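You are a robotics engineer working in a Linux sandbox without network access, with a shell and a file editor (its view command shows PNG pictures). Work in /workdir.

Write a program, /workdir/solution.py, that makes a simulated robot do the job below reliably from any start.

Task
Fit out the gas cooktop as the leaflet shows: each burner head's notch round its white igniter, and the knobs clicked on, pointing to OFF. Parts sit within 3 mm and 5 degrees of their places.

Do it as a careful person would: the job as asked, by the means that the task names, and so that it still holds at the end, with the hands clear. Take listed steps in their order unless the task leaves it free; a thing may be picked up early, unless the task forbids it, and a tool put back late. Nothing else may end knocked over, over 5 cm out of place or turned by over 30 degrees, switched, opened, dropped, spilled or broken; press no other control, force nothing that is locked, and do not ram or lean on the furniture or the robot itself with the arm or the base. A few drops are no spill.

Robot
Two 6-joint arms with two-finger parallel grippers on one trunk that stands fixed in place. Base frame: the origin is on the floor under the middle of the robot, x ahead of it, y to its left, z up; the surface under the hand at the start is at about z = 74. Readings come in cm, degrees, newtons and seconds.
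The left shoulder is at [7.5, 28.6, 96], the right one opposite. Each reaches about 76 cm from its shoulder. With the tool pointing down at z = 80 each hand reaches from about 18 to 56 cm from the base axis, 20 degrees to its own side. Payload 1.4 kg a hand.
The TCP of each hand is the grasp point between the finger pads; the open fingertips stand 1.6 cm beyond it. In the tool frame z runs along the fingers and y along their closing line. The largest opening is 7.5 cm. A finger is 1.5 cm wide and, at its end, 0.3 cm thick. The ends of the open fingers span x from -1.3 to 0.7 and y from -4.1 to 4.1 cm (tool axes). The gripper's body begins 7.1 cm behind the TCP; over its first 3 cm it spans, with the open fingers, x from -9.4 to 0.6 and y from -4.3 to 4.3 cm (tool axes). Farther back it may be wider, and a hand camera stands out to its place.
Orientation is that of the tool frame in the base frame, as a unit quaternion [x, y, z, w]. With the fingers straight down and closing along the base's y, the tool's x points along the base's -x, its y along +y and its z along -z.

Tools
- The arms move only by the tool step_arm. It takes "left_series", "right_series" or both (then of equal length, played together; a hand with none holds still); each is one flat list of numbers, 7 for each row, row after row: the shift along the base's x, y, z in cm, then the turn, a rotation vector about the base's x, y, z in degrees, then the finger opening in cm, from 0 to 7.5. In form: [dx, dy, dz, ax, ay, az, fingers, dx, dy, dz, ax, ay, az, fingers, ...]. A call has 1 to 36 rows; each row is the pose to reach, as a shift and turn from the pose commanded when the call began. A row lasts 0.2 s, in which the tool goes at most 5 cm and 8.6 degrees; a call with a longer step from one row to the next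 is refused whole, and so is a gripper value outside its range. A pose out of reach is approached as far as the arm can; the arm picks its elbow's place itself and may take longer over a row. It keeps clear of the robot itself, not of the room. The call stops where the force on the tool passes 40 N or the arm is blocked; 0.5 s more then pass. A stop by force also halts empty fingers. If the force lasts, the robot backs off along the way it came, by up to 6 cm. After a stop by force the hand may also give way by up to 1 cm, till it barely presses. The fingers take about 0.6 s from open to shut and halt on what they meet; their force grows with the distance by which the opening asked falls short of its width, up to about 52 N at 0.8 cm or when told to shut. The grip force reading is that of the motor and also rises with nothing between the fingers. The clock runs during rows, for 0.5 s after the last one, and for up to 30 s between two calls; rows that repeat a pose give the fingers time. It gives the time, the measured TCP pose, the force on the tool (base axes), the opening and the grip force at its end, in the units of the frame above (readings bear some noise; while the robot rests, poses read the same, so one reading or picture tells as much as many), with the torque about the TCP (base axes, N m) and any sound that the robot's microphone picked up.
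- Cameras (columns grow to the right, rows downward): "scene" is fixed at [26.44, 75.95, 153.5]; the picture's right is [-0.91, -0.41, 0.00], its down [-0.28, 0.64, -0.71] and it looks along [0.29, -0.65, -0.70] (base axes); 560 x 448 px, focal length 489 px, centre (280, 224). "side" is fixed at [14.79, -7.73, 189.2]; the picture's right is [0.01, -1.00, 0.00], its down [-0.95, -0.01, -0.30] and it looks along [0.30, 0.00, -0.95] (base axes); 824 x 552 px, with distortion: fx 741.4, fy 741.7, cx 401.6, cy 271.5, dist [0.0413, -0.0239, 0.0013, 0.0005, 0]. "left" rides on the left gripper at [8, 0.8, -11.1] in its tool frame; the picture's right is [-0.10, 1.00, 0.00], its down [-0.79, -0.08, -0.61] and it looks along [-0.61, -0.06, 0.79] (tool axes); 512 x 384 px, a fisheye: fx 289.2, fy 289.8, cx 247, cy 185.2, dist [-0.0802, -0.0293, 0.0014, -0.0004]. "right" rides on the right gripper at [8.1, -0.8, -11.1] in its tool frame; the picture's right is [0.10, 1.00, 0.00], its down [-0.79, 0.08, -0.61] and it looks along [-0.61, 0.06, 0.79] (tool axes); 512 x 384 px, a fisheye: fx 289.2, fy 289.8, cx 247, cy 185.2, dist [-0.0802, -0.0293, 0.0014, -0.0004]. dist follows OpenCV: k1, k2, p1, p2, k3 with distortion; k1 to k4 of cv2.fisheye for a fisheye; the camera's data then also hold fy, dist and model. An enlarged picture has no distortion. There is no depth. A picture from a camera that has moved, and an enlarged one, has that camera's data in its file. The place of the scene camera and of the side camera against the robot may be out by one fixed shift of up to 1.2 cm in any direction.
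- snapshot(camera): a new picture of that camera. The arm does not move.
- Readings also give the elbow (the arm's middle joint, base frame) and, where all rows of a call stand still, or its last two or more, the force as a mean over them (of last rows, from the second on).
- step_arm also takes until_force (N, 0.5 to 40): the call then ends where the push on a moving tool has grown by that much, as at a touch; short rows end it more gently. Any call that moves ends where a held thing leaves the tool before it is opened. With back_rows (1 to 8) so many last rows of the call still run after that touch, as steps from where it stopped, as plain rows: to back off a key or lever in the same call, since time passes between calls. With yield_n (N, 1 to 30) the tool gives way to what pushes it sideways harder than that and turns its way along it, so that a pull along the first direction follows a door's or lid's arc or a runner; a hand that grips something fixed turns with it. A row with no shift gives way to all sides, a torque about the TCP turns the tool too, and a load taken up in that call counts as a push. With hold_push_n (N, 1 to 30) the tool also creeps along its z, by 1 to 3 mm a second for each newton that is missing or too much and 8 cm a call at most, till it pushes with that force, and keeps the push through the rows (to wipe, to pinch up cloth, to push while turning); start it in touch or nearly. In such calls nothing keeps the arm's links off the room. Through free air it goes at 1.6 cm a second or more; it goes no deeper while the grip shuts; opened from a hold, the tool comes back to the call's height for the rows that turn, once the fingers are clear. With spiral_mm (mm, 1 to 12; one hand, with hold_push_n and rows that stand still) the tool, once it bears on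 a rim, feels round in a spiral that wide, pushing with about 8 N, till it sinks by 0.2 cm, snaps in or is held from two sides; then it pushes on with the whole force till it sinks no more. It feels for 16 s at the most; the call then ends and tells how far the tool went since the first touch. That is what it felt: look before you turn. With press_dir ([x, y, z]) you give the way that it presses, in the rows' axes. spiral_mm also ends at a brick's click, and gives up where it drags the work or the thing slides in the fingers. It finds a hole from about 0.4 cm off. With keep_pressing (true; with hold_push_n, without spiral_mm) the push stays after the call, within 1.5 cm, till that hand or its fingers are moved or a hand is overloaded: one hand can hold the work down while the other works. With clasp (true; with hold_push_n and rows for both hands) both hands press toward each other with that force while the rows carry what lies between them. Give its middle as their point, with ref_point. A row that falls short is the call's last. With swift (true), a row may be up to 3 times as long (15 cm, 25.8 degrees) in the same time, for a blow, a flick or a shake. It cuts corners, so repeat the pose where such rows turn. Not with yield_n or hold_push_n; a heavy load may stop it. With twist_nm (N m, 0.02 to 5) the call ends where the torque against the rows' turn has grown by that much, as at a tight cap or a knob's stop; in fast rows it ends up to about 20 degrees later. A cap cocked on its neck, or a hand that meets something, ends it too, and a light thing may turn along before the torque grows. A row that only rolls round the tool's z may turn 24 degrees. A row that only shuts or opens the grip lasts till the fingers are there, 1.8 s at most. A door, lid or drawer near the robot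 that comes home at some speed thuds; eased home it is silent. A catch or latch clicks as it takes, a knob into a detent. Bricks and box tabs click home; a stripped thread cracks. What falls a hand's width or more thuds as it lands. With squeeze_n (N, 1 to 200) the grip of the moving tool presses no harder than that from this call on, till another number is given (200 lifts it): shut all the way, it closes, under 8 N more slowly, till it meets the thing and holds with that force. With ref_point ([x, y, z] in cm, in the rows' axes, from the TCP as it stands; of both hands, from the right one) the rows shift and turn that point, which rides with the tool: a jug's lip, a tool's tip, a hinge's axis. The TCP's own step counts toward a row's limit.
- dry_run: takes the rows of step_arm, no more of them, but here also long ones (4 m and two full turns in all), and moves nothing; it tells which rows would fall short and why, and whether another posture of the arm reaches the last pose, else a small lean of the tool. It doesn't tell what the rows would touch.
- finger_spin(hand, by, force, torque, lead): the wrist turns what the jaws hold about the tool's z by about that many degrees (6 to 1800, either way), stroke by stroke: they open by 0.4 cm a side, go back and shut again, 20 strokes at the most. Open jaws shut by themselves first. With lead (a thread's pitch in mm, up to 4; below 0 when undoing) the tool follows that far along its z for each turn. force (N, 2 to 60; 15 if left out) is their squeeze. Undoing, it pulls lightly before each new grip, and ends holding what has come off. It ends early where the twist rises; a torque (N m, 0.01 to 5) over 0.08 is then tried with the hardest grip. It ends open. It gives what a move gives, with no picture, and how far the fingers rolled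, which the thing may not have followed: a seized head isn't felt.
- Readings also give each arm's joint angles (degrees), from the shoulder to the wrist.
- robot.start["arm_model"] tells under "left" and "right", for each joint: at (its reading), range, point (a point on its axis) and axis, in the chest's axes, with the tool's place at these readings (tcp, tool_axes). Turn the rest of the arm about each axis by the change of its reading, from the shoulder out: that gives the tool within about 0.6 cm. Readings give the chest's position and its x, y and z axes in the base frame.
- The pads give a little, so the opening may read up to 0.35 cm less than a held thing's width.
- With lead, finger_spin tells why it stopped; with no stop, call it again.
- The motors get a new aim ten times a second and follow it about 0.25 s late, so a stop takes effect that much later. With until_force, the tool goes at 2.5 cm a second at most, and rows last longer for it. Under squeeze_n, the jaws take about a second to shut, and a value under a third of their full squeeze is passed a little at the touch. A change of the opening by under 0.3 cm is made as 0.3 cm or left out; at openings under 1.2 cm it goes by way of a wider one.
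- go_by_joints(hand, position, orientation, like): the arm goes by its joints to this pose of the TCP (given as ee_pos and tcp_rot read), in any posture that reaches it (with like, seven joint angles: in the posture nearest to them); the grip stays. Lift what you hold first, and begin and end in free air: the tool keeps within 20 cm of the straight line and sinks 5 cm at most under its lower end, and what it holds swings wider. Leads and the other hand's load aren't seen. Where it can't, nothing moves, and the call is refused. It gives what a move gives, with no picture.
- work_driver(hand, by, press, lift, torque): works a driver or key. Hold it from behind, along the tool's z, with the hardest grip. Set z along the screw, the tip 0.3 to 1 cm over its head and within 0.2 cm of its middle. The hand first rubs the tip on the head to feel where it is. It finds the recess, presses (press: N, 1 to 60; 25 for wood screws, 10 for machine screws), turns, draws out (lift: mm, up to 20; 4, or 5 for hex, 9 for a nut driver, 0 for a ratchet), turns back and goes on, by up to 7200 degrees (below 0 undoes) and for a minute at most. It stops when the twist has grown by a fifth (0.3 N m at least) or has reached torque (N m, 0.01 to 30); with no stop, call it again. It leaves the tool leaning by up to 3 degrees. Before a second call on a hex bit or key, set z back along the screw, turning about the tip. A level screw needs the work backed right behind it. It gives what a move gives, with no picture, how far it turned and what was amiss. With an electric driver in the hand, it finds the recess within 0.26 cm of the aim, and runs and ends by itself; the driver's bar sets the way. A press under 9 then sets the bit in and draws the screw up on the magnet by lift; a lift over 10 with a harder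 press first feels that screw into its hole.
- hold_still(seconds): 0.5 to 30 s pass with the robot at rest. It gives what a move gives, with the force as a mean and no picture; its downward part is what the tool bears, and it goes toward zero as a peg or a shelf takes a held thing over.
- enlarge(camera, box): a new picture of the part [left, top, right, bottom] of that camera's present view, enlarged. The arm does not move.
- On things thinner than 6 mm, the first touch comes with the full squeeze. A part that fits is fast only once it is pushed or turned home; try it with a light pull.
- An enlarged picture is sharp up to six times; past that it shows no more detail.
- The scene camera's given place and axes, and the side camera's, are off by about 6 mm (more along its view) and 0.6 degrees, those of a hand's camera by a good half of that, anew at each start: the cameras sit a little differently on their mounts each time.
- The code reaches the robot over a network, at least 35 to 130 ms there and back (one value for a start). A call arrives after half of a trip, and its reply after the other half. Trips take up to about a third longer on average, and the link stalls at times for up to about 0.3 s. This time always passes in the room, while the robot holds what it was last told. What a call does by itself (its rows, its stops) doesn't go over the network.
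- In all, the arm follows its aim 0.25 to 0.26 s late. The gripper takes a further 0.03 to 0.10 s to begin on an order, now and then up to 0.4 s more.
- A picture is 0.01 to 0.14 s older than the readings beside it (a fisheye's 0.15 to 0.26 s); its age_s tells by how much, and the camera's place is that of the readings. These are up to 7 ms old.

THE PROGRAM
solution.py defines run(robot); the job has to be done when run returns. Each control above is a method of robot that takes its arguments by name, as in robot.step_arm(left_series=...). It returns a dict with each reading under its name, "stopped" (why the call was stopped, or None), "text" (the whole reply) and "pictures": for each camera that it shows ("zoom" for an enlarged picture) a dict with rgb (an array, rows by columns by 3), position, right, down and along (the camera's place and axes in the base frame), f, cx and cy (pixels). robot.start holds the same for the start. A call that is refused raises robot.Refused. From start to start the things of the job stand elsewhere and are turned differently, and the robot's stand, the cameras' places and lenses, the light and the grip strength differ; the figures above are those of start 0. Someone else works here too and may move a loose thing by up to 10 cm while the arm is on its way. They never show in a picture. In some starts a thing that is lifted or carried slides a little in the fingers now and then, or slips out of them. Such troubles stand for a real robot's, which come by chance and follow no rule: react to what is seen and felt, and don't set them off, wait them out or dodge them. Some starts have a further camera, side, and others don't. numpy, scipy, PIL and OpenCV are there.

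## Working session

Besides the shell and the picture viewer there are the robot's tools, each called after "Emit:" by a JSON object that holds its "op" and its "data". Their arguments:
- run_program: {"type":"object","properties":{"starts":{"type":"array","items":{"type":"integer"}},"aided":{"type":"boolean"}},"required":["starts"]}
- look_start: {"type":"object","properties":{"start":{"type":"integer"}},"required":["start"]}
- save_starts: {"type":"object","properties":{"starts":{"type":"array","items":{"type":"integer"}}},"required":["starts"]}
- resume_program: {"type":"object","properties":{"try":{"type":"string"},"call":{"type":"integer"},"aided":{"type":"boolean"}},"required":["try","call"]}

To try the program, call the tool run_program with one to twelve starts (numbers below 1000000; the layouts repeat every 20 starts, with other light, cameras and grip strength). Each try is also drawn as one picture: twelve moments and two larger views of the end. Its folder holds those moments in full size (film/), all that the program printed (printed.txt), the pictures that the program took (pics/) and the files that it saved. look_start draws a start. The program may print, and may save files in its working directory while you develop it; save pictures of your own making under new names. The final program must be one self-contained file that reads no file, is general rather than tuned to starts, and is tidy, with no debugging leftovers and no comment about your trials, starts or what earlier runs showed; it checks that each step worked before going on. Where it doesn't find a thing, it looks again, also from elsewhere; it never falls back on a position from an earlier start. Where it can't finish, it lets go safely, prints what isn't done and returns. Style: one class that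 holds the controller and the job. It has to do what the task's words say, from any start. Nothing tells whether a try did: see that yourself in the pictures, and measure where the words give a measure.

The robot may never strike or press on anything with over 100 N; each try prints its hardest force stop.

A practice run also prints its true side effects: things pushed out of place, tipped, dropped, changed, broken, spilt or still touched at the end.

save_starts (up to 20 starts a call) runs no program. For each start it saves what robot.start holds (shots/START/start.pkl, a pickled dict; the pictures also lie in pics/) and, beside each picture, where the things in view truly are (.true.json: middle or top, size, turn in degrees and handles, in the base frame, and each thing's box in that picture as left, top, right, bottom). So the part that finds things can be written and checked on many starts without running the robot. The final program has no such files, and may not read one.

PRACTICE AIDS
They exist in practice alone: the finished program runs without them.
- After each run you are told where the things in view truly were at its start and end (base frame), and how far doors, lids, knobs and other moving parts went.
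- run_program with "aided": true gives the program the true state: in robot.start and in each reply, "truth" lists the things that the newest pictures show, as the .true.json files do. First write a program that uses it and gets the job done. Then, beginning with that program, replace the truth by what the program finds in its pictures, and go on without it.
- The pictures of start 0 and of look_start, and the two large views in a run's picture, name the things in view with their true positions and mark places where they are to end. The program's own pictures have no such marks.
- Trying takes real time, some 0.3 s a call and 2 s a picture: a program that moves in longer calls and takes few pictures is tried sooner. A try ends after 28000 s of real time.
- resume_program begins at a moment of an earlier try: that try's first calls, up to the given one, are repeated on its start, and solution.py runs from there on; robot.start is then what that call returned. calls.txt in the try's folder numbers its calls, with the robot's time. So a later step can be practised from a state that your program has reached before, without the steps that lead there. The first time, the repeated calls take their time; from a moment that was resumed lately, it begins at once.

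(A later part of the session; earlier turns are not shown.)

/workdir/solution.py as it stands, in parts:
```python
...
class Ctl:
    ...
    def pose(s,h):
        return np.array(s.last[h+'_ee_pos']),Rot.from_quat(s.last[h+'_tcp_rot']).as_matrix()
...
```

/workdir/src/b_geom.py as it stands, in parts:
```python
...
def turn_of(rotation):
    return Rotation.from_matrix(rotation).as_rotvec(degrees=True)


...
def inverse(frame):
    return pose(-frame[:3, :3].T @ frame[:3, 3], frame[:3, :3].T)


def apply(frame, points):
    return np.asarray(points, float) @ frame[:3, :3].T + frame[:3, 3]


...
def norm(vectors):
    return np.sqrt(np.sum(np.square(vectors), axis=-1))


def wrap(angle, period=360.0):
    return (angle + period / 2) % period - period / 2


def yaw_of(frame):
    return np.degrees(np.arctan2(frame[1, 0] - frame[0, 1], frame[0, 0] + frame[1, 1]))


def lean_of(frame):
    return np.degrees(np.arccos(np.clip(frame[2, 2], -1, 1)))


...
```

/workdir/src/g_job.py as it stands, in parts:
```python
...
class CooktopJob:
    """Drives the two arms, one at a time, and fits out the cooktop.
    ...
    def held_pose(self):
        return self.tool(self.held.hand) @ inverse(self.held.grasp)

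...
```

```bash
        return self.tool(self.held.hand) @ inverse(self.held.grasp)

    def calibrate_camera(self, hand):
        """Measure where a hand's camera sits by its view of the fingers against the table."""
        for heading in (0, 25, -25):
            self.travel(hand, tool_pose((26, 36 * SIDES[hand], 91), heading * SIDES[hand], 0))
            fingers = gripper_shape(self.reading[hand + "_gripper_width"])[0]
            tool = self.tool(hand)
            view = self.photograph(hand, apply(tool, box_corners((-1, -5, -1.5), (1, 5, 3))))
            view.screens = []
            fit = find([view], fingers, tool, [0.4, 0.4, 0.4, 0.3, 0.3, 0.3])
            if fit.score > 0.55:
                self.camera_fixes[hand] = inverse(fit.pose) @ tool
                return

    def register(self, camera):
        """Find the cooktop from afar, and correct the camera's place by it."""
        centre = (58, 0, TABLE + PLATE)
        shape = COOKTOP_OUTLINE.shape
        guess = self.cooktop.pose
        if guess is None:
            plan = plan_view(self.photograph(camera, square(centre, 40)), centre, 42, 7)
            leads = [lead for yaw in range(-24, 25, 4)
                     for lead in scan(plan, shape, level_pose(centre, yaw), 22, 1)]
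            if not leads:
                return False
            guess = max(leads, key=lambda lead: lead[0])[1]
        view = self.photograph(camera, around(shape, guess, 4), self.cooktop)
        doubt = [1.8, 1.8, 1.8, *([3, 3, 3] if camera in SIDES else [0.7, 0.7, 1.5])]
        fit = find([view], shape, guess, doubt, 120 if camera in SIDES else 40)
        if fit.score < 0.45:
            return False
        if self.cooktop.pose is None:
            self.cooktop.pose = level_pose((*fit.pose[:2, 3], TABLE + PLATE), yaw_of(fit.pose))
        if camera in SIDES:
            self.correct_arm(camera, fit.pose, self.cooktop.pose)
        else:
            self.camera_fixes[camera] = (self.cooktop.pose @ inverse(fit.pose)
                                         @ self.camera_fixes[camera])
        self.registered.add(camera)
        return True

    def locate_leaflet(self, camera):
        guess = self.cooktop.pose @ pose((13, 0, -PLATE))
        view = self.photograph(camera, around(LEAFLET.shape, guess, 5))
        fit = find([view], LEAFLET.shape, guess, [2.5, 2, 0.1, 0.3, 0.5, 5], 80)
        if fit.score > 0.45 and fit.count > 100:
            self.leaflet.pose = fit.pose

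    @staticmethod
    def fit_part(views, kind, guess, doubt, tries):
        """Fit a part; a notch or pointer is sought all round it."""
        doubt = doubt * [1, 1, 1, 1, 1, 1 if kind.yaws else 0.001]
        fit = find(views, kind.shape, guess, doubt, tries)
        fit.turn_seen = kind.yaws != [0]
        if not fit.turn_seen and fit.score > 0.3:
            frame, evidence = best_yaw(views[-1], kind.shape, fit.pose)
            if evidence > 4:
                prior = guess @ level_pose((0, 0, 0), yaw_of(inverse(guess) @ frame))
                fit = refine(views, kind.shape, frame, prior, doubt, (2.5, 1.5, 1.0))
                fit.turn_seen = True
        return fit

    def examine(self, camera, thing, guess, rivals=()):
        """Look closely for a thing at rest near a pose. Gives its pose unless a rival fits better."""
        kind = thing.kind
        view = self.photograph(camera, around(kind.shape, guess, 1.5), thing)
        doubt = ON_TABLE * ([1, 1, 6, 2, 2, 1] if camera in SIDES else 1)
        fit = self.fit_part([view], kind, guess, doubt, 8)
        if fit.score < 0.5:
            return None
        for rival in rivals:
            start = along_sight(view, apply(fit.pose, kind.shape.middle),
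                                fit.pose[2, 3] + rival.shape.middle[2]) - rival.shape.middle
            other = self.fit_part([view], rival, pose(start), doubt, 3)
            if merit(other) > merit(fit):
                return None
        middle = along_sight(view, apply(fit.pose, kind.shape.middle),
                             apply(guess, kind.shape.middle)[2])
        frame = level_pose((0, 0, 0), yaw_of(fit.pose) - yaw_of(guess)) @ guess
        return shifted(frame, middle - apply(frame, kind.shape.middle))

    def survey(self, camera, centres, things):
        """Seek things in a camera's view of square tiles. Gives those that were not found."""
        leads = []
        for centre in centres:
            if self.in_view(camera, centre):
                plan = plan_view(self.photograph(camera, square(centre, 19)), centre, 24, 10)
                for kind in {thing.kind.name: thing.kind for thing in things}.values():
                    yaws = [0] if kind.is_round else range(0, kind.yaws[1], 6)
                    leads += [(score, kind, frame) for yaw in yaws for score, frame
                              in scan(plan, kind.shape, level_pose(centre, yaw), 12.5, 3)]
        missing, tried = list(things), []
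        for score, kind, frame in sorted(leads, key=lambda lead: -lead[0]):
            thing = next((thing for thing in missing if thing.kind is kind), None)
            taken = [other.pose for other in self.parts
                     if other.pose is not None and all(other is not each for each in missing)]
            tries = [place for name, place in tried if name == kind.name]
            if (thing is None or score < 0.2 or len(tries) >= 8
                    or any(norm((place - frame)[:3, 3]) < 2 for place in taken + tries)):
                continue
            tried.append((kind.name, frame))
            rivals = [other for other in ROUND_KINDS if kind.is_round and other is not kind]
            found = self.examine(camera, thing, frame, rivals)
            if found is not None:
                thing.pose = found
                missing = [other for other in missing if other is not thing]
        return missing

    def lookout(self, hand, heading, tilt):
        """Raise a hand to where its camera overlooks the table."""
        heading *= SIDES[hand]
        self.take_turn(hand)
        self.travel(hand, tool_pose(shoulder(hand) + turn(UP * heading) @ [32, 0, 8], heading, tilt))

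    def search(self, things):
        """Seek things all over the table, with one camera after another."""
        for hand in SIDES:
            self.park(hand)
        for camera in self.room_cameras:
            if things and (camera in self.registered or self.register(camera)):
                things = self.survey(camera, TILES, things)
        for heading, tilt in ((-35, 40), (10, 40), (-40, 5), (15, 5)):
            for hand in SIDES:
                if any(thing is not self.strip for thing in things):
                    self.lookout(hand, heading, tilt)
                    self.register(hand)
                    things = self.survey(hand, TILES, things)

    def check_table(self):
        """Make sure that the loose parts still lie where they were."""
        cameras = [camera for camera in self.room_cameras if camera in self.registered]
        for part in self.parts:
            if part.seat or part.pose is None:
                continue
            for camera in cameras:
                found = self.examine(camera, part, part.pose)
                if found is not None:
                    part.pose = found
                    break
            else:
                any(not self.survey(camera, [part.pose[:3, 3]], [part]) for camera in cameras)

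    def sight_cooktop(self, hand, doubt, close_view=None):
        """Measure the hand against the cooktop; tell whether that worked."""
        views = [self.photograph(hand, subject=self.cooktop)]
        if close_view:
            views.append(SimpleNamespace(**{**vars(close_view), "screens": views[0].screens}))
        fit = find(views, COOKTOP.shape, self.cooktop.pose, doubt, 100 if doubt is ROUGH else 12)
        if fit.score < 0.4 or fit.count < 40:
            return False
        self.correct_arm(hand, fit.pose, self.cooktop.pose)
        return True

    def sight_part(self, hand, part, doubt):
        """Measure the hand against a part at rest. Gives how far that has moved, or None."""
        kind = part.kind
        view = self.photograph(hand, around(kind.shape, part.pose, 0.3 + 2.5 * doubt[0]), part)
        fit = self.fit_part([view], kind, part.pose, doubt, 80 if doubt is ROUGH else 12)
        if fit.score < 0.45:
            return None
        shift = (fit.pose - part.pose)[:3, 3] * [1, 1, 0]
        shift *= norm(shift) > 2 * doubt[0]
        change = yaw_of(inverse(part.pose) @ fit.pose)
        part.pose = shifted(part.pose, shift) @ level_pose((0, 0, 0), change)
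        self.correct_arm(hand, fit.pose, part.pose)
        return norm(shift)

    def sight_held(self, seat_pose=None):
        """Measure how the held part sits in the fingers. Gives the view that was used."""
        part, guess = self.held, self.held_pose()
        points = around(part.kind.shape, guess, 0.8)
        if seat_pose is not None:
            points = np.vstack([points, around(part.kind.shape, seat_pose, 0.8)])
        view = self.photograph(part.hand, points, part)
        fit = self.fit_part([view], part.kind, guess, IN_GRIP, 25)
        if fit.score < 0.4:
            raise RuntimeError(f"the {part.kind.name} is not seen in the fingers")
        part.grasp = inverse(fit.pose) @ self.tool(part.hand)
        return view

    # ----- Planning -------------------------------------------------------------------------

    def seat_pose(self, seat):
        return self.cooktop.pose @ seat.offset

    def grasp_costs(self, kind, frame, blocks):
        """What speaks against each grasp, by hand, grip, heading and tilt, on a part in this pose."""
        tools = frame @ grasps_of(kind)[0]
        room = np.array([np.minimum(*(joint_room(hand, self.as_read(
            level_pose(UP * rise) @ tools, self.error_near(hand, frame))) for rise in (0, 4)))
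            for hand in SIDES])
        beside, above = gaps(frame[:3, 3], blocks)
        under = (norm(blocks[:, :2] - frame[:2, 3]) < 2.9) & (blocks[:, 2] == 0) & (above > -2.1)
        reached = room.max(0) > 3
        free = np.zeros(tools.shape[:3])
        free[reached] = clearance(tools[reached], opening_for(kind), blocks[(beside < 22) & ~under])
        costs = 10 * np.exp((3 - np.maximum(room, 0)) / 8) + 10 * np.exp((0.3 - free) / 0.35)
        return np.where((room > 3) & (free > 0.3), costs, np.inf)

    def pick_costs(self, part, blocks):
        grasps, costs = grasps_of(part.kind)
        costs = costs + self.grasp_costs(part.kind, part.pose, blocks)
        for hand, tool in part.failed_grasps:
            likeness = np.exp(-(pose_distance(part.pose @ grasps, tool) / 4) ** 2)
            costs[list(SIDES).index(hand)] += 8 * likeness
        return costs

    def plan(self, part, seat, direct=True):
        """The next carry of a part: into its seat, or to a spot where it can be gripped anew."""
        kind, blocks = part.kind, self.obstacles([part])
        grasps, grasp_cost = grasps_of(kind)
        source = self.pick_costs(part, blocks)
        target = self.grasp_costs(kind, self.seat_pose(seat), blocks)
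        steps = [yaw // 10 for yaw in kind.yaws or HEADINGS]
        target_by_turn = np.array([np.roll(target, -step, axis=-2) for step in steps])
        best = SimpleNamespace(cost=np.inf)

        def consider(costs, extra, goals, final):
            index = np.unravel_index(np.argmin(costs), costs.shape)
            if costs[index] + extra < best.cost:
                vars(best).update(cost=costs[index] + extra, part=part, goal=goals[index[0]],
                                  hand=list(SIDES)[index[1]], grasp=grasps[index[2:]], final=final)

        def turned(frame, turns):
            return [frame @ level_pose((0, 0, 0), HEADINGS[step]) for step in turns]

        if direct:
            consider(source + target_by_turn, 0, turned(self.seat_pose(seat), steps), True)
        detour = 7 + 10 * part.set_downs
        if best.cost < detour + 2:
            return best
        onward = target_by_turn.min(0) + grasp_cost
        radius = norm(outline_points(kind)).max()
        for spot in np.array(FREE_SPOTS):
            if spot[0] < 24 + radius or gaps(spot, blocks[:-1])[0].min() < radius + 2.5:
                continue
            table = self.grasp_costs(kind, pose(spot), blocks)
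            by_turn = np.array([np.roll(table, -step, axis=-2) for step in range(len(HEADINGS))])
            rest = np.minimum((by_turn + onward).min((1, 2, 3, 4)), 60 + norm(spot - [36, 0, TABLE]))
            way = norm(spot - part.pose[:3, 3]) + norm(spot - self.seat_pose(seat)[:3, 3])
            consider(source + by_turn + rest[:, None, None, None, None], detour + 0.03 * way,
                     turned(pose(spot), range(len(HEADINGS))), False)
        return best

    # ----- Handling -------------------------------------------------------------------------

    def pick(self, hand, part, grasp):
        """Bring the fingers round a part by sight, and grip it."""
        kind = part.kind
        self.take_turn(hand)
        self.set_opening(hand, opening_for(kind))
        part.failed_grasps.append((hand, part.pose @ grasp))
        self.travel(hand, part.pose @ grasp)

        def sight(doubt):
            moved = self.sight_part(hand, part, doubt)
            if moved is None and doubt is FINE:
                moved = self.sight_part(hand, part, ROUGH)
            if moved is None:
                part.lost = True
            if moved is None or moved > 1:
                raise RuntimeError(f"the {kind.name} is not where it was")

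        sight(ROUGH)
        over = kind.height + 0.9 - apply(grasp, finger_points(0))[:, 2].min()
        for height, tolerance in ((over, 0.3), (0, 0.15)):
            for _ in range(4):
                self.go(hand, shifted(part.pose @ grasp, UP * height), tolerance)
                sight(FINE)
                miss = pose_distance(self.tool(hand), shifted(part.pose @ grasp, UP * height))
                if miss < 1.5 * tolerance:
                    break
            if miss > 0.7:
                raise RuntimeError(f"the fingers do not get round the {kind.name}")
        self.set_opening(hand, 0.0)
        part.hand, part.grasp = hand, inverse(part.pose) @ self.tool(hand)
        self.held = part
        self.check_grip()
        self.sight_held()
        self.nudge(hand, UP * 2)
        self.sight_held()
        part.failed_grasps.clear()

    def check_grip(self):
        part = self.held
        if not -0.55 < self.reading[part.hand + "_gripper_width"] - part.kind.width < 0.3:
            raise RuntimeError(f"the {part.kind.name} is not in the fingers")

    def release(self):
        """Let go of the held part where it is, and draw the fingers up off it."""
        part, hand = self.held, self.held.hand
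        part.pose, self.held = self.held_pose(), None
        self.set_opening(hand, opening_for(part.kind))
        tips = apply(self.tool(hand), finger_points(0))[:, 2].min()
        self.nudge(hand, UP * (part.pose[2, 3] + part.kind.height + 1.5 - tips))

    def touch_down(self, hand, most):
        """Lower the hand in steps till it no longer follows, then take the weight off."""
        lag = 0.0
        for _ in range(int(most / 0.4) + 1):
            before = self.read_pose(hand)[2, 3]
            self.nudge(hand, -0.4 * UP)
            sunk = before - self.read_pose(hand)[2, 3]
            lag = max(0.0, lag + 0.4 - sunk) if sunk < 0.3 else 0.0
            if sunk < 0.15 and lag > 0.45:
                self.nudge(hand, UP * (lag - 0.1))
                return
        raise RuntimeError("nothing takes the part's weight")

    def set_down(self, spot):
        """Stand the held part on the table."""
        part, hand = self.held, self.held.hand
        self.travel(hand, spot @ part.grasp)
        self.check_grip()
        height = 0.7 if self.sight_cooktop(hand, ROUGH) else 1.6
        self.sight_held()
        self.go(hand, shifted(spot @ part.grasp, UP * height), 0.3)
        self.touch_down(hand, height + 2)
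        self.sight_held()
        landed = self.held_pose()
        self.correct_arm(hand, landed, shifted(landed, UP * (TABLE - landed[2, 3])))
        self.release()
        part.pose = level_pose(part.pose[:3, 3], yaw_of(part.pose))
        part.set_downs += 1
        part.lost = self.sight_part(hand, part, FINE) is None

    def line_up(self, goal, height, tolerance):
        """Bring the held part to a height over its goal by sight; give how far off it stays."""
        part, hand = self.held, self.held.hand
        for _ in range(5):
            target = shifted(matched(part.kind, goal, self.held_pose()), UP * height)
            self.go(hand, target @ part.grasp, tolerance)
            self.sight_both(goal)
            miss = misfit(part.kind, self.held_pose(), target)
            if miss < tolerance:
                break
        return miss

    def sight_both(self, goal):
        self.check_grip()
        view = self.sight_held(goal)
        hand = self.held.hand
        if not (self.sight_cooktop(hand, FINE, view) or self.sight_cooktop(hand, ROUGH)):
            raise RuntimeError("the cooktop is not seen past the held part")

    def insert(self, seat, goal):
        """Put the held part into its seat by sight, let go, and look how it sits."""
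        part, hand = self.held, self.held.hand
        self.travel(hand, goal @ part.grasp)
        self.check_grip()
        if not self.sight_cooktop(hand, ROUGH):
            raise RuntimeError("the cooktop is not seen past the held part")
        self.sight_held()
        self.line_up(goal, seat.depth + 1.3, 0.3)
        for _ in range(3):
            if self.line_up(goal, seat.depth + 0.3, 0.1) > 0.25:
                raise RuntimeError(f"the {part.kind.name} cannot be lined up")
            self.nudge(hand, -UP * (self.held_pose()[2, 3] - goal[2, 3] + 0.1))
            self.sight_both(goal)
            if self.held_pose()[2, 3] - goal[2, 3] < seat.depth - 0.2:
                break
            self.nudge(hand, UP * (seat.depth + 0.4))
        else:
            raise RuntimeError(f"the {part.kind.name} does not go in")
        if part.kind is KNOB:
            self.press_home()
        self.release()
        self.sight_cooktop(hand, FINE)
        view = self.photograph(hand, around(part.kind.shape, part.pose, 1), part)
        fit = self.fit_part([view], part.kind, matched(part.kind, goal, part.pose), IN_GRIP, 25)
        part.lost = fit.score < 0.4
        if not part.lost:
            part.pose = fit.pose
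            if misfit(part.kind, fit.pose, matched(part.kind, goal, fit.pose)) < 0.25:
                part.seat = seat

    def press_home(self):
        hand = self.held.hand
        self.play(hand, [self.read_pose(hand)] * 10, hold_push_n=25, press_dir=[0, 0, -1])

    def recover(self):
        """After a step went wrong: put down or give up what is held, and get clear."""
        raise NotImplementedError

    # ----- The job --------------------------------------------------------------------------

    def prepare(self):
        """Calibrate the cameras and find the cooktop, the parts and what stands in the way."""
        for hand in SIDES:
            self.calibrate_camera(hand)
            self.park(hand)
        for camera in self.room_cameras:
            if self.register(camera) and self.leaflet.pose is None:
                self.locate_leaflet(camera)
        for hand in SIDES:
            for heading, tilt in ((-35, 45), (-25, 30), (-45, 55)):
                self.lookout(hand, heading, tilt)
                if self.register(hand):
                    if self.leaflet.pose is None:
                        self.locate_leaflet(hand)
                    break
        if self.cooktop.pose is None:
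            raise RuntimeError("the cooktop was not found")
        if self.leaflet.pose is None:
            self.leaflet.pose = self.cooktop.pose @ pose((10, 0, -PLATE))
        self.search([self.strip, *self.parts])

    def is_filled(self, seat):
        return any(part.seat is seat for part in self.parts)

    def carry(self, move, seat):
        self.pick(move.hand, move.part, move.grasp)
        if move.final:
            self.insert(seat, move.goal)
        else:
            self.set_down(move.goal)

    def fill(self, seat):
        for _ in range(5):
            if self.is_filled(seat):
                return
            self.check_table()
            parts = [part for part in self.parts if part.kind is seat.kind and not part.seat
                     and part.pose is not None]
            moves = [self.plan(part, seat) for part in parts]
            move = min(moves, key=lambda move: move.cost)
            self.carry(move, seat)

    def run(self):
        self.prepare()
        for seat in self.seats:
            self.fill(seat)
        for hand in SIDES:
            self.park(hand)


def run(robot):
    CooktopJob(robot).run()
E
cat >> src/b_geom.py <<'E'


def blend(start, end, share):
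    rotation = turn_of(end[:3, :3] @ start[:3, :3].T)
    return pose(start[:3, 3] + (end - start)[:3, 3] * share, turn(rotation * share) @ start[:3, :3])


def pose_distance(first, second):
    """How far poses are apart, in cm; a turn counts as the way of a point 5 cm from its axis."""
    difference = first - second
    return np.hypot(norm(difference[..., :3, 3]), 3.5 * norm(norm(difference[..., :3, :3])))


def square(centre, half):
    return np.asarray(centre) + [(x, y, 0) for x in (-half, half) for y in (-half, half)]
E
python3 - <<'E'
s=open('/workdir/src/f_kin.py').read()
a=s.index('def costs_by_turn'); b=s.index('def line_between')
s=s[:a]+'''def matched(kind, goal, frame):
    """The goal, turned as the part is if its turn does not matter."""
    return goal if kind.yaws else goal @ level_pose((0, 0, 0), yaw_of(inverse(goal) @ frame))


def misfit(kind, frame, goal):
    """The farthest that any point of a part's outline is from where it should be."""
    points = outline_points(kind)
    return norm(apply(frame, points) - apply(goal, points)).max()


'''+s[b:]
s=s.replace('''    return [pose(start[:3, 3] + shift * share, turn(rotation * share) @ start[:3, :3])
            for share in np.arange(1, count + 1) / count]
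''','''    return [blend(start, goal, share) for share in np.arange(1, count + 1) / count]
''')
open('/workdir/src/f_kin.py','w').write(s)
s=open('/workdir/src/d_vision.py').read()
s=s.replace('''def screened(view''','''def along_sight(view, point, height):
    """Where the line of sight through a point reaches a height."""
    eye = view.frame[:3, 3]
    return eye + (point - eye) * (height - eye[2]) / (point[2] - eye[2])


def screened(view''')
s=s.replace('''def orientation_field(''','''def merit(fit):
    """Rewards a fit for the edges that it explains and charges it for those that are missing."""
    return fit.count * (1 - 0.5 / max(fit.score, 0.01))


def orientation_field(''')
open('/workdir/src/d_vision.py','w').write(s)
s=open('/workdir/src/c_shape.py').read()
s=s.replace('''def polygon_edges(''','''def around(shape, frame, margin):
    """Points that enclose a shape, with a margin."""
    half = shape.corners[-1] - shape.middle
    if len(shape.circles) and np.ptp(shape.circles[:, :2], axis=0).max() == 0:
        ring = np.array([turn(UP * angle)[0] for angle in range(0, 360, 45)])
        return apply(frame, np.vstack([shape.middle + ring * (half + margin) + UP * side * (
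            half[2] + margin / 2) for side in (-1, 1)]))
    return apply(frame, box_corners(shape.corners[0] - margin, shape.corners[-1] + margin))


def polygon_edges(''')
open('/workdir/src/c_shape.py','w').write(s)
s=open('/workdir/src/e_models.py').read()
s=s.replace("STRIP, LEAFLET, KNOB","COOKTOP_BODY = make_shape(solids=[box_corners((-15, -19.9, -0.5), (9, 19.9, -0.15))])\nSTRIP, LEAFLET, KNOB")
open('/workdir/src/e_models.py','w').write(s)
E
cat > dev/tplan.py <<'E'
exec(open('/workdir/dev/env.py').read())
from layouts import layout
def hob_of(i,st):
    # cooktop and leaflet from the raw start pictures
    fn=f'/workdir/tmp/hobs_{i}.pkl'
    if os.path.exists(fn): return pickle.load(open(fn,'rb'))
    res=[];lv=[]
    for cam in('side','scene'):
        p=dict(st['pictures'][cam])
        if 'dist' in p:
            K=np.array([[p['f'],0,p['cx']],[0,p['fy'],p['cy']],[0,0,1]]); p['rgb']=cv2.undistort(p['rgb'],K,np.array(p['dist']))
        v=make_view(p,camera_frame(p)); c=np.array([60,0,TABLE+PLATE]); pl=plan_view(v,c,42,7)
        m=max(scan(pl,COOKTOP_OUTLINE.shape,level_pose(c,0),20,1),key=lambda m:m[0])
        f=find([v],COOKTOP_OUTLINE.shape,m[1],[1,1,1.0,.5,.5,1],20); res.append((f.score,f.pose,v))
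    H=max(res,key=lambda r:r[0]+(0.2 if r is res[0] else 0))[1]; H=level_pose((*H[:2,3],77.4),0)
    for sc,P,v in res:
        v.frame=H@inverse(P)@v.frame
        f=find([v],LEAFLET.shape,H@pose((13,0,-PLATE)),[2.5,2,.1,.3,.5,5],80); lv.append(f)
    f=max(lv,key=lambda f:f.score); print('   leaflet',[round(f.score,2) for f in lv],(f.pose-H)[:3,3],round(yaw_of(f.pose)))
    pickle.dump((H,f.pose),open(fn,'wb')); return H,f.pose
def make_job(i):
    st=pickle.load(open(f'/workdir/shots/{i}/start.pkl','rb'))
    j=CooktopJob(SimpleNamespace(start=st)); j.cooktop.pose,j.leaflet.pose=hob_of(i,st); j.strip.pose=j.cooktop.pose@pose((-12,31.5,-PLATE))
    for t in layout(i):
        p=next(p for p in j.parts if p.kind.name==t['name'] and p.pose is None); p.pose=level_pose((*t['centre'][:2],74),t['yaw']+90)
    return j
def desc(F): return f"({F[0,3]:.0f},{F[1,3]:.0f} h{np.degrees(np.arctan2(-F[0,1],F[1,1])):.0f} t{180-lean_of(F):.0f})"
if __name__=='__main__':
  for i in map(int,sys.argv[1:]):
    j=make_job(i); t=time.time(); out=[]
    for seat in j.seats:
        for k in range(3):
            ms=[j.plan(p,seat) for p in j.parts if p.kind is seat.kind and not p.seat and p.pose is not None]
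            m=min(ms,key=lambda m:m.cost)
            if not np.isfinite(m.cost): out.append(f'{seat.kind.name}: IMPOSSIBLE'); break
            out.append(f"{seat.kind.name[:2]+seat.kind.name.split()[-1]}:{m.hand[0]}{m.cost:.0f}t{180-lean_of(m.grasp):.0f}"+('' if m.final else f'>({m.goal[0,3]:.0f},{m.goal[1,3]:.0f})'))
            m.part.pose=m.goal
            if m.final: m.part.seat=seat; break
            m.part.set_downs+=1
    print(i,j.cooktop.pose[:2,3].round(),f'{time.time()-t:.0f}s',' '.join(out),flush=True)
E
(python3 dev/tplan.py 0 1 2 3 4 5 6 7 8 9 > tmp/p0.txt 2>&1 &  python3 dev/tplan.py 10 11 12 13 14 15 16 17 18 19 > tmp/p1.txt 2>&1; wait); cat tmp/p0.txt tmp/p1.txt
```

```text
   leaflet [np.float64(0.65), np.float64(0.66)] [12.23 -0.28 -3.39] -6
0 [63. -2.] 4s lahead:l10t15>(40,24) lahead:l2t45 smhead:l9t20>(40,0) smhead:r1t40 laring:r12t20>(40,-6) laring:l2t45 smring:r2t40 lacap:r11t15>(40,-18) lacap:l2t45 smcap:r2t45 bugrate:l8t60 bugrate:r10t60 coknob:l1t30 coknob:l6t40
   leaflet [np.float64(0.49), np.float64(0.63)] [13.48 -0.72 -3.45] 6
1 [63. -3.] 11s lahead:l11t25>(40,18) lahead:l2t45 smhead:l10t15>(40,12) smhead:r1t40 laring:r9t50 smring:r2t40 lacap:r9t50 smcap:r2t40 bugrate:r9t60 bugrate:l21t60>(36,-30) bugrate:r2t40 coknob:l10t25>(44,24) coknob:l1t30 coknob:l12t40>(40,0) coknob:r1t25
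   leaflet [np.float64(0.46), np.float64(0.41)] [15.92  0.48 -3.41] -2
2 [57.  3.] 5s lahead:l7t30 smhead:l7t50 laring:l1t30 smring:r1t35 lacap:r7t50 smcap:r1t35 bugrate:l1t35 bugrate:r5t60 coknob:l1t15 control knob: IMPOSSIBLE
   leaflet [np.float64(0.61), np.float64(0.39)] [12.13 -8.08 -3.39] 2
3 [57. 13.] 2s lahead:l3t40 smhead:l1t35 laring:l4t45 smring:l1t40 lacap:r10t35>(36,6) lacap:l0t25 smcap:r2t45 bugrate:l4t55 bugrate:r2t45 coknob:l1t15 coknob:l3t20
   leaflet [np.float64(0.46), np.float64(0.44)] [12.86  4.71 -3.4 ] 0
4 [59.  3.] 2s lahead:l9t20>(36,24) lahead:l1t35 smhead:l10t15>(32,18) smhead:r1t35 laring:r9t50 smring:r2t40 lacap:r9t50 smcap:r1t40 bugrate:l4t60 bugrate:r4t60 coknob:l1t20 coknob:l5t25
   leaflet [np.float64(0.48), np.float64(0.8)] [15.14  0.36 -3.4 ] -1
5 [63.  3.] 8s lahead:l17t30>(40,12) lahead:l1t40 smhead:r2t45 laring:r12t20>(40,0) laring:l2t40 smring:r3t45 lacap:r11t15>(36,-18) lacap:l2t40 smcap:r2t45 bugrate:l9t60 bugrate:r6t60 coknob:l1t25 coknob:l9t55
   leaflet [np.float64(0.6), np.float64(0.49)] [15.18  4.   -3.38] -2
6 [56. -3.] 2s lahead:l10t30>(36,24) lahead:l1t35 smhead:r3t35 laring:l1t35 smring:r1t30 lacap:r3t45 smcap:r1t30 bugrate:l1t35 bugrate:r3t50 coknob:l1t20 coknob:l3t45
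   leaflet [np.float64(0.56), np.float64(0.64)] [13.93  2.02 -3.39] -6
7 [58. -2.] 1s lahead:l6t35 smhead:r3t40 laring:l1t35 smring:r1t30 lacap:r3t45 smcap:r1t35 bugrate:l2t45 bugrate:r3t50 coknob:l1t20 coknob:l3t35
   leaflet [np.float64(0.57), np.float64(0.51)] [12.68 -1.59 -3.4 ] 3
8 [58. -6.] 7s lahead:l2t40 smhead:l9t15>(36,6) smhead:r1t30 laring:r3t45 smring:r1t30 lacap:r2t45 smcap:r1t30 bugrate:l5t55 bugrate:r12t60 coknob:l1t30 coknob:l10t30>(36,0) coknob:r1t20
   leaflet [np.float64(0.31), np.float64(0.63)] [15.6   0.03 -3.4 ] 0
9 [58. -8.] 5s lahead:l1t40 smhead:r2t45 laring:l2t40 smring:r1t30 lacap:r2t45 smcap:r1t30 bugrate:l4t55 burner grate: IMPOSSIBLE coknob:r1t20 control knob: IMPOSSIBLE
   leaflet [np.float64(0.6), np.float64(0.68)] [13.77  1.52 -3.4 ] 0
10 [58.  3.] 6s lahead:l9t0>(32,18) lahead:l1t30 smhead:l10t15>(36,12) smhead:r1t35 laring:l1t30 smring:r1t35 lacap:r7t50 smcap:r1t35 bugrate:l2t50 bugrate:r1t35 coknob:l1t15 coknob:l9t15>(36,6) coknob:r1t25
   leaflet [np.float64(0.51), np.float64(0.4)] [11.6   2.42 -3.37] 2
11 [58. -1.] 2s lahead:l1t35 smhead:l10t20>(36,6) smhead:r1t35 laring:l2t40 smring:r1t35 lacap:r4t50 smcap:r1t35 bugrate:l11t55 burner grate: IMPOSSIBLE coknob:l1t20 coknob:l1t30
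   leaflet [np.float64(0.46), np.float64(0.44)] [11.88  3.3  -3.38] -4
12 [57.  2.] 1s lahead:l9t25>(56,30) lahead:l1t30 smhead:l6t45 laring:l1t30 smring:r1t35 lacap:r5t50 smcap:r1t35 bugrate:l3t55 bugrate:r3t55 coknob:l1t20 coknob:l1t30
   leaflet [np.float64(0.63), np.float64(0.52)] [15.56  8.13 -3.36] -1
13 [58.  9.] 2s lahead:l1t30 smhead:l11t15>(36,12) smhead:r1t40 laring:l1t30 smring:r2t40 lacap:r10t30>(36,-6) lacap:l1t30 smcap:r1t40 bugrate:l4t60 bugrate:r8t60 coknob:l1t15 coknob:l3t20
   leaflet [np.float64(0.59), np.float64(0.49)] [11.07 -0.84 -3.42] -3
14 [58. -7.] 5s lahead:l2t40 smhead:r1t30 laring:r2t45 smring:r1t30 lacap:r2t45 smcap:r1t30 bugrate:l3t50 burner grate: IMPOSSIBLE coknob:l4t0 coknob:l11t40>(36,0) coknob:r1t20
   leaflet [np.float64(0.54), np.float64(0.69)] [13.15 -0.22 -3.43] 4
15 [63. -8.] 1s lahead:l3t45 smhead:r1t40 laring:r5t50 smring:r2t40 lacap:l3t45 smcap:r1t40 bugrate:l7t55 burner grate: IMPOSSIBLE coknob:l2t35 coknob:l3t45
   leaflet [np.float64(0.56), np.float64(0.6)] [12.91  4.75 -3.4 ] -2
16 [56. -6.] 2s lahead:l1t35 smhead:l9t20>(36,6) smhead:r0t25 laring:r2t45 smring:r1t30 lacap:r2t45 smcap:r1t40 bugrate:r3t55 bugrate:l13t60 coknob:l1t25 coknob:r2t35
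   leaflet [np.float64(0.47), np.float64(0.38)] [15.93 -0.66 -3.38] 0
17 [57.  9.] 2s lahead:l0t30 smhead:l1t40 laring:l1t30 smring:r2t40 lacap:r11t40>(36,0) lacap:l1t30 smcap:r2t40 bugrate:l1t40 bugrate:r2t40 coknob:l1t15 coknob:l1t20
   leaflet [np.float64(0.59), np.float64(0.35)] [13.99  2.83 -3.39] 5
18 [58.  2.] 2s lahead:l2t35 smhead:l10t15>(36,18) smhead:r1t40 laring:r7t50 smring:r1t35 lacap:r6t50 smcap:r1t35 bugrate:l2t45 bugrate:r7t60 coknob:l1t15 coknob:l2t25
   leaflet [np.float64(0.38), np.float64(0.64)] [13.68 -3.61 -3.39] 3
19 [58. -6.] 2s lahead:r9t15>(36,-6) lahead:l1t35 smhead:l10t30>(36,6) smhead:r1t30 laring:r2t45 smring:r1t30 lacap:l2t45 smcap:r1t30 bugrate:l2t40 bugrate:r3t50 coknob:l1t25 coknob:r1t25
```

```bash
cd /workdir && cat > dev/tail.py <<'E'


# ================= DEV HARNESS =================
import pickle as _pk, time as _tm, traceback as _tb, functools as _ft
np.set_printoptions(precision=2,suppress=True,linewidth=200)
_D=SimpleNamespace(depth=0,n=0,job=None,truth=[],fits=[],t0=_tm.time(),f=None)
def _say(*a):
    if _D.f is None: _D.f=open('notes.txt','a')
    print(f'[{_D.n}]'+' '*_D.depth,*a,file=_D.f,flush=True)
def _P(F):
    if F is None: return 'None'
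    if F[2,2]<-0.2: return f"T({F[0,3]:.2f},{F[1,3]:.2f},{F[2,3]:.2f} h{np.degrees(np.arctan2(-F[0,1],F[1,1])):.1f} t{180-lean_of(F):.1f})"
    return f"({F[0,3]:.2f},{F[1,3]:.2f},{F[2,3]:.2f} y{yaw_of(F):.1f} l{lean_of(F):.1f})"
def _A(a):
    if isinstance(a,np.ndarray) and a.shape==(4,4): return _P(a)
    if a is ROUGH: return 'ROUGH'
    if a is FINE: return 'FINE'
    if isinstance(a,SimpleNamespace):
        if hasattr(a,'cost'): return f'move {a.cost:.1f}'+(f' {a.hand} {_P(a.part.pose@a.grasp)} -> {_P(a.goal@a.grasp)} final={a.final}' if np.isfinite(a.cost) else '')
        if hasattr(a,'kind'): return a.kind.name
        if hasattr(a,'name'): return a.name
        return 'ns'
    if isinstance(a,(float,np.floating)): return f'{a:.2f}'
    if isinstance(a,list): return f'[{len(a)}]'
    return str(a)
class _Rob:
    def __init__(s,r): s._r=r; s.start=r.start; s.Refused=r.Refused
    def __getattr__(s,name):
        fn=getattr(s._r,name)
        def call(**kw):
            r=fn(**kw); _D.n+=1
            if r.get('truth'): _D.truth=r['truth']
            if name not in('enlarge','snapshot'):
                h='left' if 'left_series' in kw or kw.get('hand')=='left' else 'right'
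                rows=np.reshape(kw.get(h+'_series',[0]*7),(-1,7))
                extra=[l for l in r['text'].split('\n') if l.strip() and not l.startswith(('left_','right_','chest','clock','truth'))]
                p0=np.array(_D.job.reading[h+'_ee_pos']); 
                if h+'_ee_pos' in r: _say(f" ~{h[0]} n{len(rows)} d{rows[-1,:3]} r{norm(rows[-1,3:6]):.1f} got{np.array(r[h+'_ee_pos'])-p0} F{np.array(r[h+'_contact_force'])} w{r[h+'_gripper_width']}/{r[h+'_finger_force']}",{k:v for k,v in kw.items() if 'series' not in k} or '',r['stopped'] or '',' | '.join(extra)[:300])
            return r
        return call
def _wrap(name,enter=True):
    fn=getattr(CooktopJob,name)
    def w(self,*a,**k):
        if enter: _say(name,*map(_A,a)); _D.depth+=1
        try: r=fn(self,*a,**k)
        except RuntimeError as e:
            if not getattr(e,'told',0): _say('!! TROUBLE in',name,e); e.told=1
            raise
        finally:
            if enter: _D.depth-=1
        if name=='correct_arm':
            e=self.arm_error[a[0]]; _say(' err',e[:3,3],turn_of(e[:3,:3]))
        elif name=='sight_held':
            G=inverse(self.held.grasp); _say(' held',_P(self.held_pose()),'in tool',G[:3,3],G[:3,2],_T(self.held))
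        elif name=='examine': _say('examine',a[0],_A(a[1]),_P(a[2]),'->',_P(r),_T(a[1],r))
        elif name in('insert','set_down'): _say(' =>',[(p.kind.name,_P(p.pose),bool(p.seat),_T(p)) for p in self.parts if p is _D.last])
        elif r is not None and name not in('photograph',): _say(' ->' if enter else name,_A(r))
        if name=='pick': _D.last=a[1]
        return r
    setattr(CooktopJob,name,w)
def _T(part,F=None):
    F=part.pose if F is None else F
    if part is _D.job.held: F=_D.job.held_pose()
    if F is None: return ''
    c=apply(F,part.kind.shape.middle); T=[t for t in _D.truth if t['name']==part.kind.name]
    if not T: return ''
    t=min(T,key=lambda t:norm(c-t['centre']))
    return f"truth{np.array(t['centre'])-c} y{wrap(t['yaw']+90):.0f} l{t['tilt']}"
for _n in 'calibrate_camera register locate_leaflet survey search check_table pick set_down insert line_up touch_down release press_home recover fill travel drag'.split():
    if hasattr(CooktopJob,_n): _wrap(_n)
for _n in 'correct_arm sight_held examine plan'.split(): _wrap(_n,False)
_NAMES={id(k.shape):k.name for k in ROUND_KINDS+[GRATE,STRIP,LEAFLET,COOKTOP,COOKTOP_OUTLINE]}
_photo=CooktopJob.photograph
def _ph(self,*a,**k):
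    v=_photo(self,*a,**k); v.n=_D.n; return v
CooktopJob.photograph=_ph
def _rec(views,shape,guess,doubt,tries,f):
    nm=_NAMES.get(id(shape),'fingers')
    scr=lambda v:[(_NAMES.get(id(s)) or s,F) for s,F in v.screens]
    _D.fits.append(dict(n=_D.n,name=nm,views=[dict(n=v.n,frame=v.frame,f=v.f,centre=v.centre,screens=scr(v)) for v in views],guess=guess,doubt=np.array(doubt),tries=tries,fit=f,truth=_D.truth,shape=shape if nm=='fingers' else None))
    return nm
_find=find
def find(views,shape,guess,doubt,tries=40):
    t=_tm.time(); f=_find(views,shape,guess,doubt,tries); nm=_rec(views,shape,guess,doubt,tries,f)
    d=inverse(guess)@f.pose
    _say(f' find {nm} s{f.score:.2f} c{f.count:.0f} d{d[:3,3]} r{turn_of(d[:3,:3]).round(1)} e{f.error[:3].max():.2f}/{f.error[3:].max():.1f} {_tm.time()-t:.1f}s')
    return f
_by=best_yaw
def best_yaw(view,shape,frame):
    F,e=_by(view,shape,frame); _say(f' yaw {yaw_of(inverse(frame)@F):.0f} ev{e:.1f}'); return F,e
def run(robot):
    job=_D.job=CooktopJob(_Rob(robot))
    try: DEV(job) if 'DEV' in globals() else job.run()
    except Exception: _say(_tb.format_exc()); print(_tb.format_exc()[-300:])
    finally:
        _pk.dump(_D.fits,open('fits.pkl','wb'))
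        _pk.dump(dict(cooktop=job.cooktop.pose,leaflet=job.leaflet.pose,strip=job.strip.pose,parts=[p.pose for p in job.parts]),open('state.pkl','wb'))
        _say('END',f'{_tm.time()-_D.t0:.0f}s real, cpu {_tm.process_time():.0f}s')
E
cat > build.sh <<'E'
#!/bin/bash
# build.sh            -> clean solution.py ; build.sh dev [extra.py] -> with harness
cd /workdir
cat src/*.py > solution.py
if [ "$1" = dev ]; then cat dev/tail.py >> solution.py; [ -n "$2" ] && cat "$2" >> solution.py; fi
python3 -m py_compile solution.py && wc -l solution.py
E
chmod +x build.sh && ./build.sh dev
```

```text
1576 solution.py
```

Emit:
{"op": "run_program", "data": {"starts": [17], "aided": true}}

```text
start 17: the program ran to its end; ended at 237 s after 252 calls; force stops 0; side effects: ck ring large is still touched; picture: runs/007_start17/film.png
truly, at the start (base frame, cm): large burner head middle [49.9, 37.0, 75.3], turned -100.0 degrees; large flame ring middle [36.9, 3.1, 74.7], turned -169.0 degrees; large burner cap middle [65.7, -36.9, 74.7], turned -3.0 degrees; burner grate middle [65.5, 41.0, 76.9], turned 16.0 degrees; small burner head middle [46.7, 52.4, 75.2], turned -26.0 degrees; small flame ring middle [53.1, -35.2, 74.7], turned 5.0 degrees; small burner cap middle [32.4, -22.2, 74.7], turned 115.0 degrees; burner grate middle [61.6, -21.9, 76.9], turned -102.0 degrees; control knob middle [31.4, 10.3, 75.2], turned -132.0 degrees; control knob middle [30.9, 32.0, 75.2], turned -171.0 degrees
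truly, at the end (base frame, cm): large burner head middle [57.5, 18.0, 78.9], turned -90.0 degrees; large flame ring middle [57.4, 18.0, 81.1], turned 171.0 degrees; large burner cap middle [65.7, -36.9, 74.7], turned -3.0 degrees; burner grate middle [65.5, 41.0, 76.9], turned 16.0 degrees; small burner head middle [57.5, -2.1, 78.9], turned -90.0 degrees; small flame ring middle [53.1, -35.2, 74.7], turned 5.0 degrees; small burner cap middle [32.4, -22.2, 74.7], turned 115.0 degrees; burner grate middle [61.6, -21.9, 76.9], turned -102.0 degrees; control knob middle [31.4, 10.3, 75.2], turned -132.0 degrees; control knob middle [30.9, 32.0, 75.2], turned -171.0 degrees; cooktop leaflet middle [82.2, 7.4, 87.3], turned -90.0 degrees
t(seat, move.goal)
    ~~~~~~~~~~~^^^^^^^^^^^^^^^^^
  File "solution.py", line 1523, in w
    try: r=fn(self,*a,**k)
           ~~^^^^^^^^^^^^^
  File "solution.py", line 1404, in insert
    raise RuntimeError(f"the {part.kind.name} does not go in")
RuntimeError: the large flame ring does not go in
```

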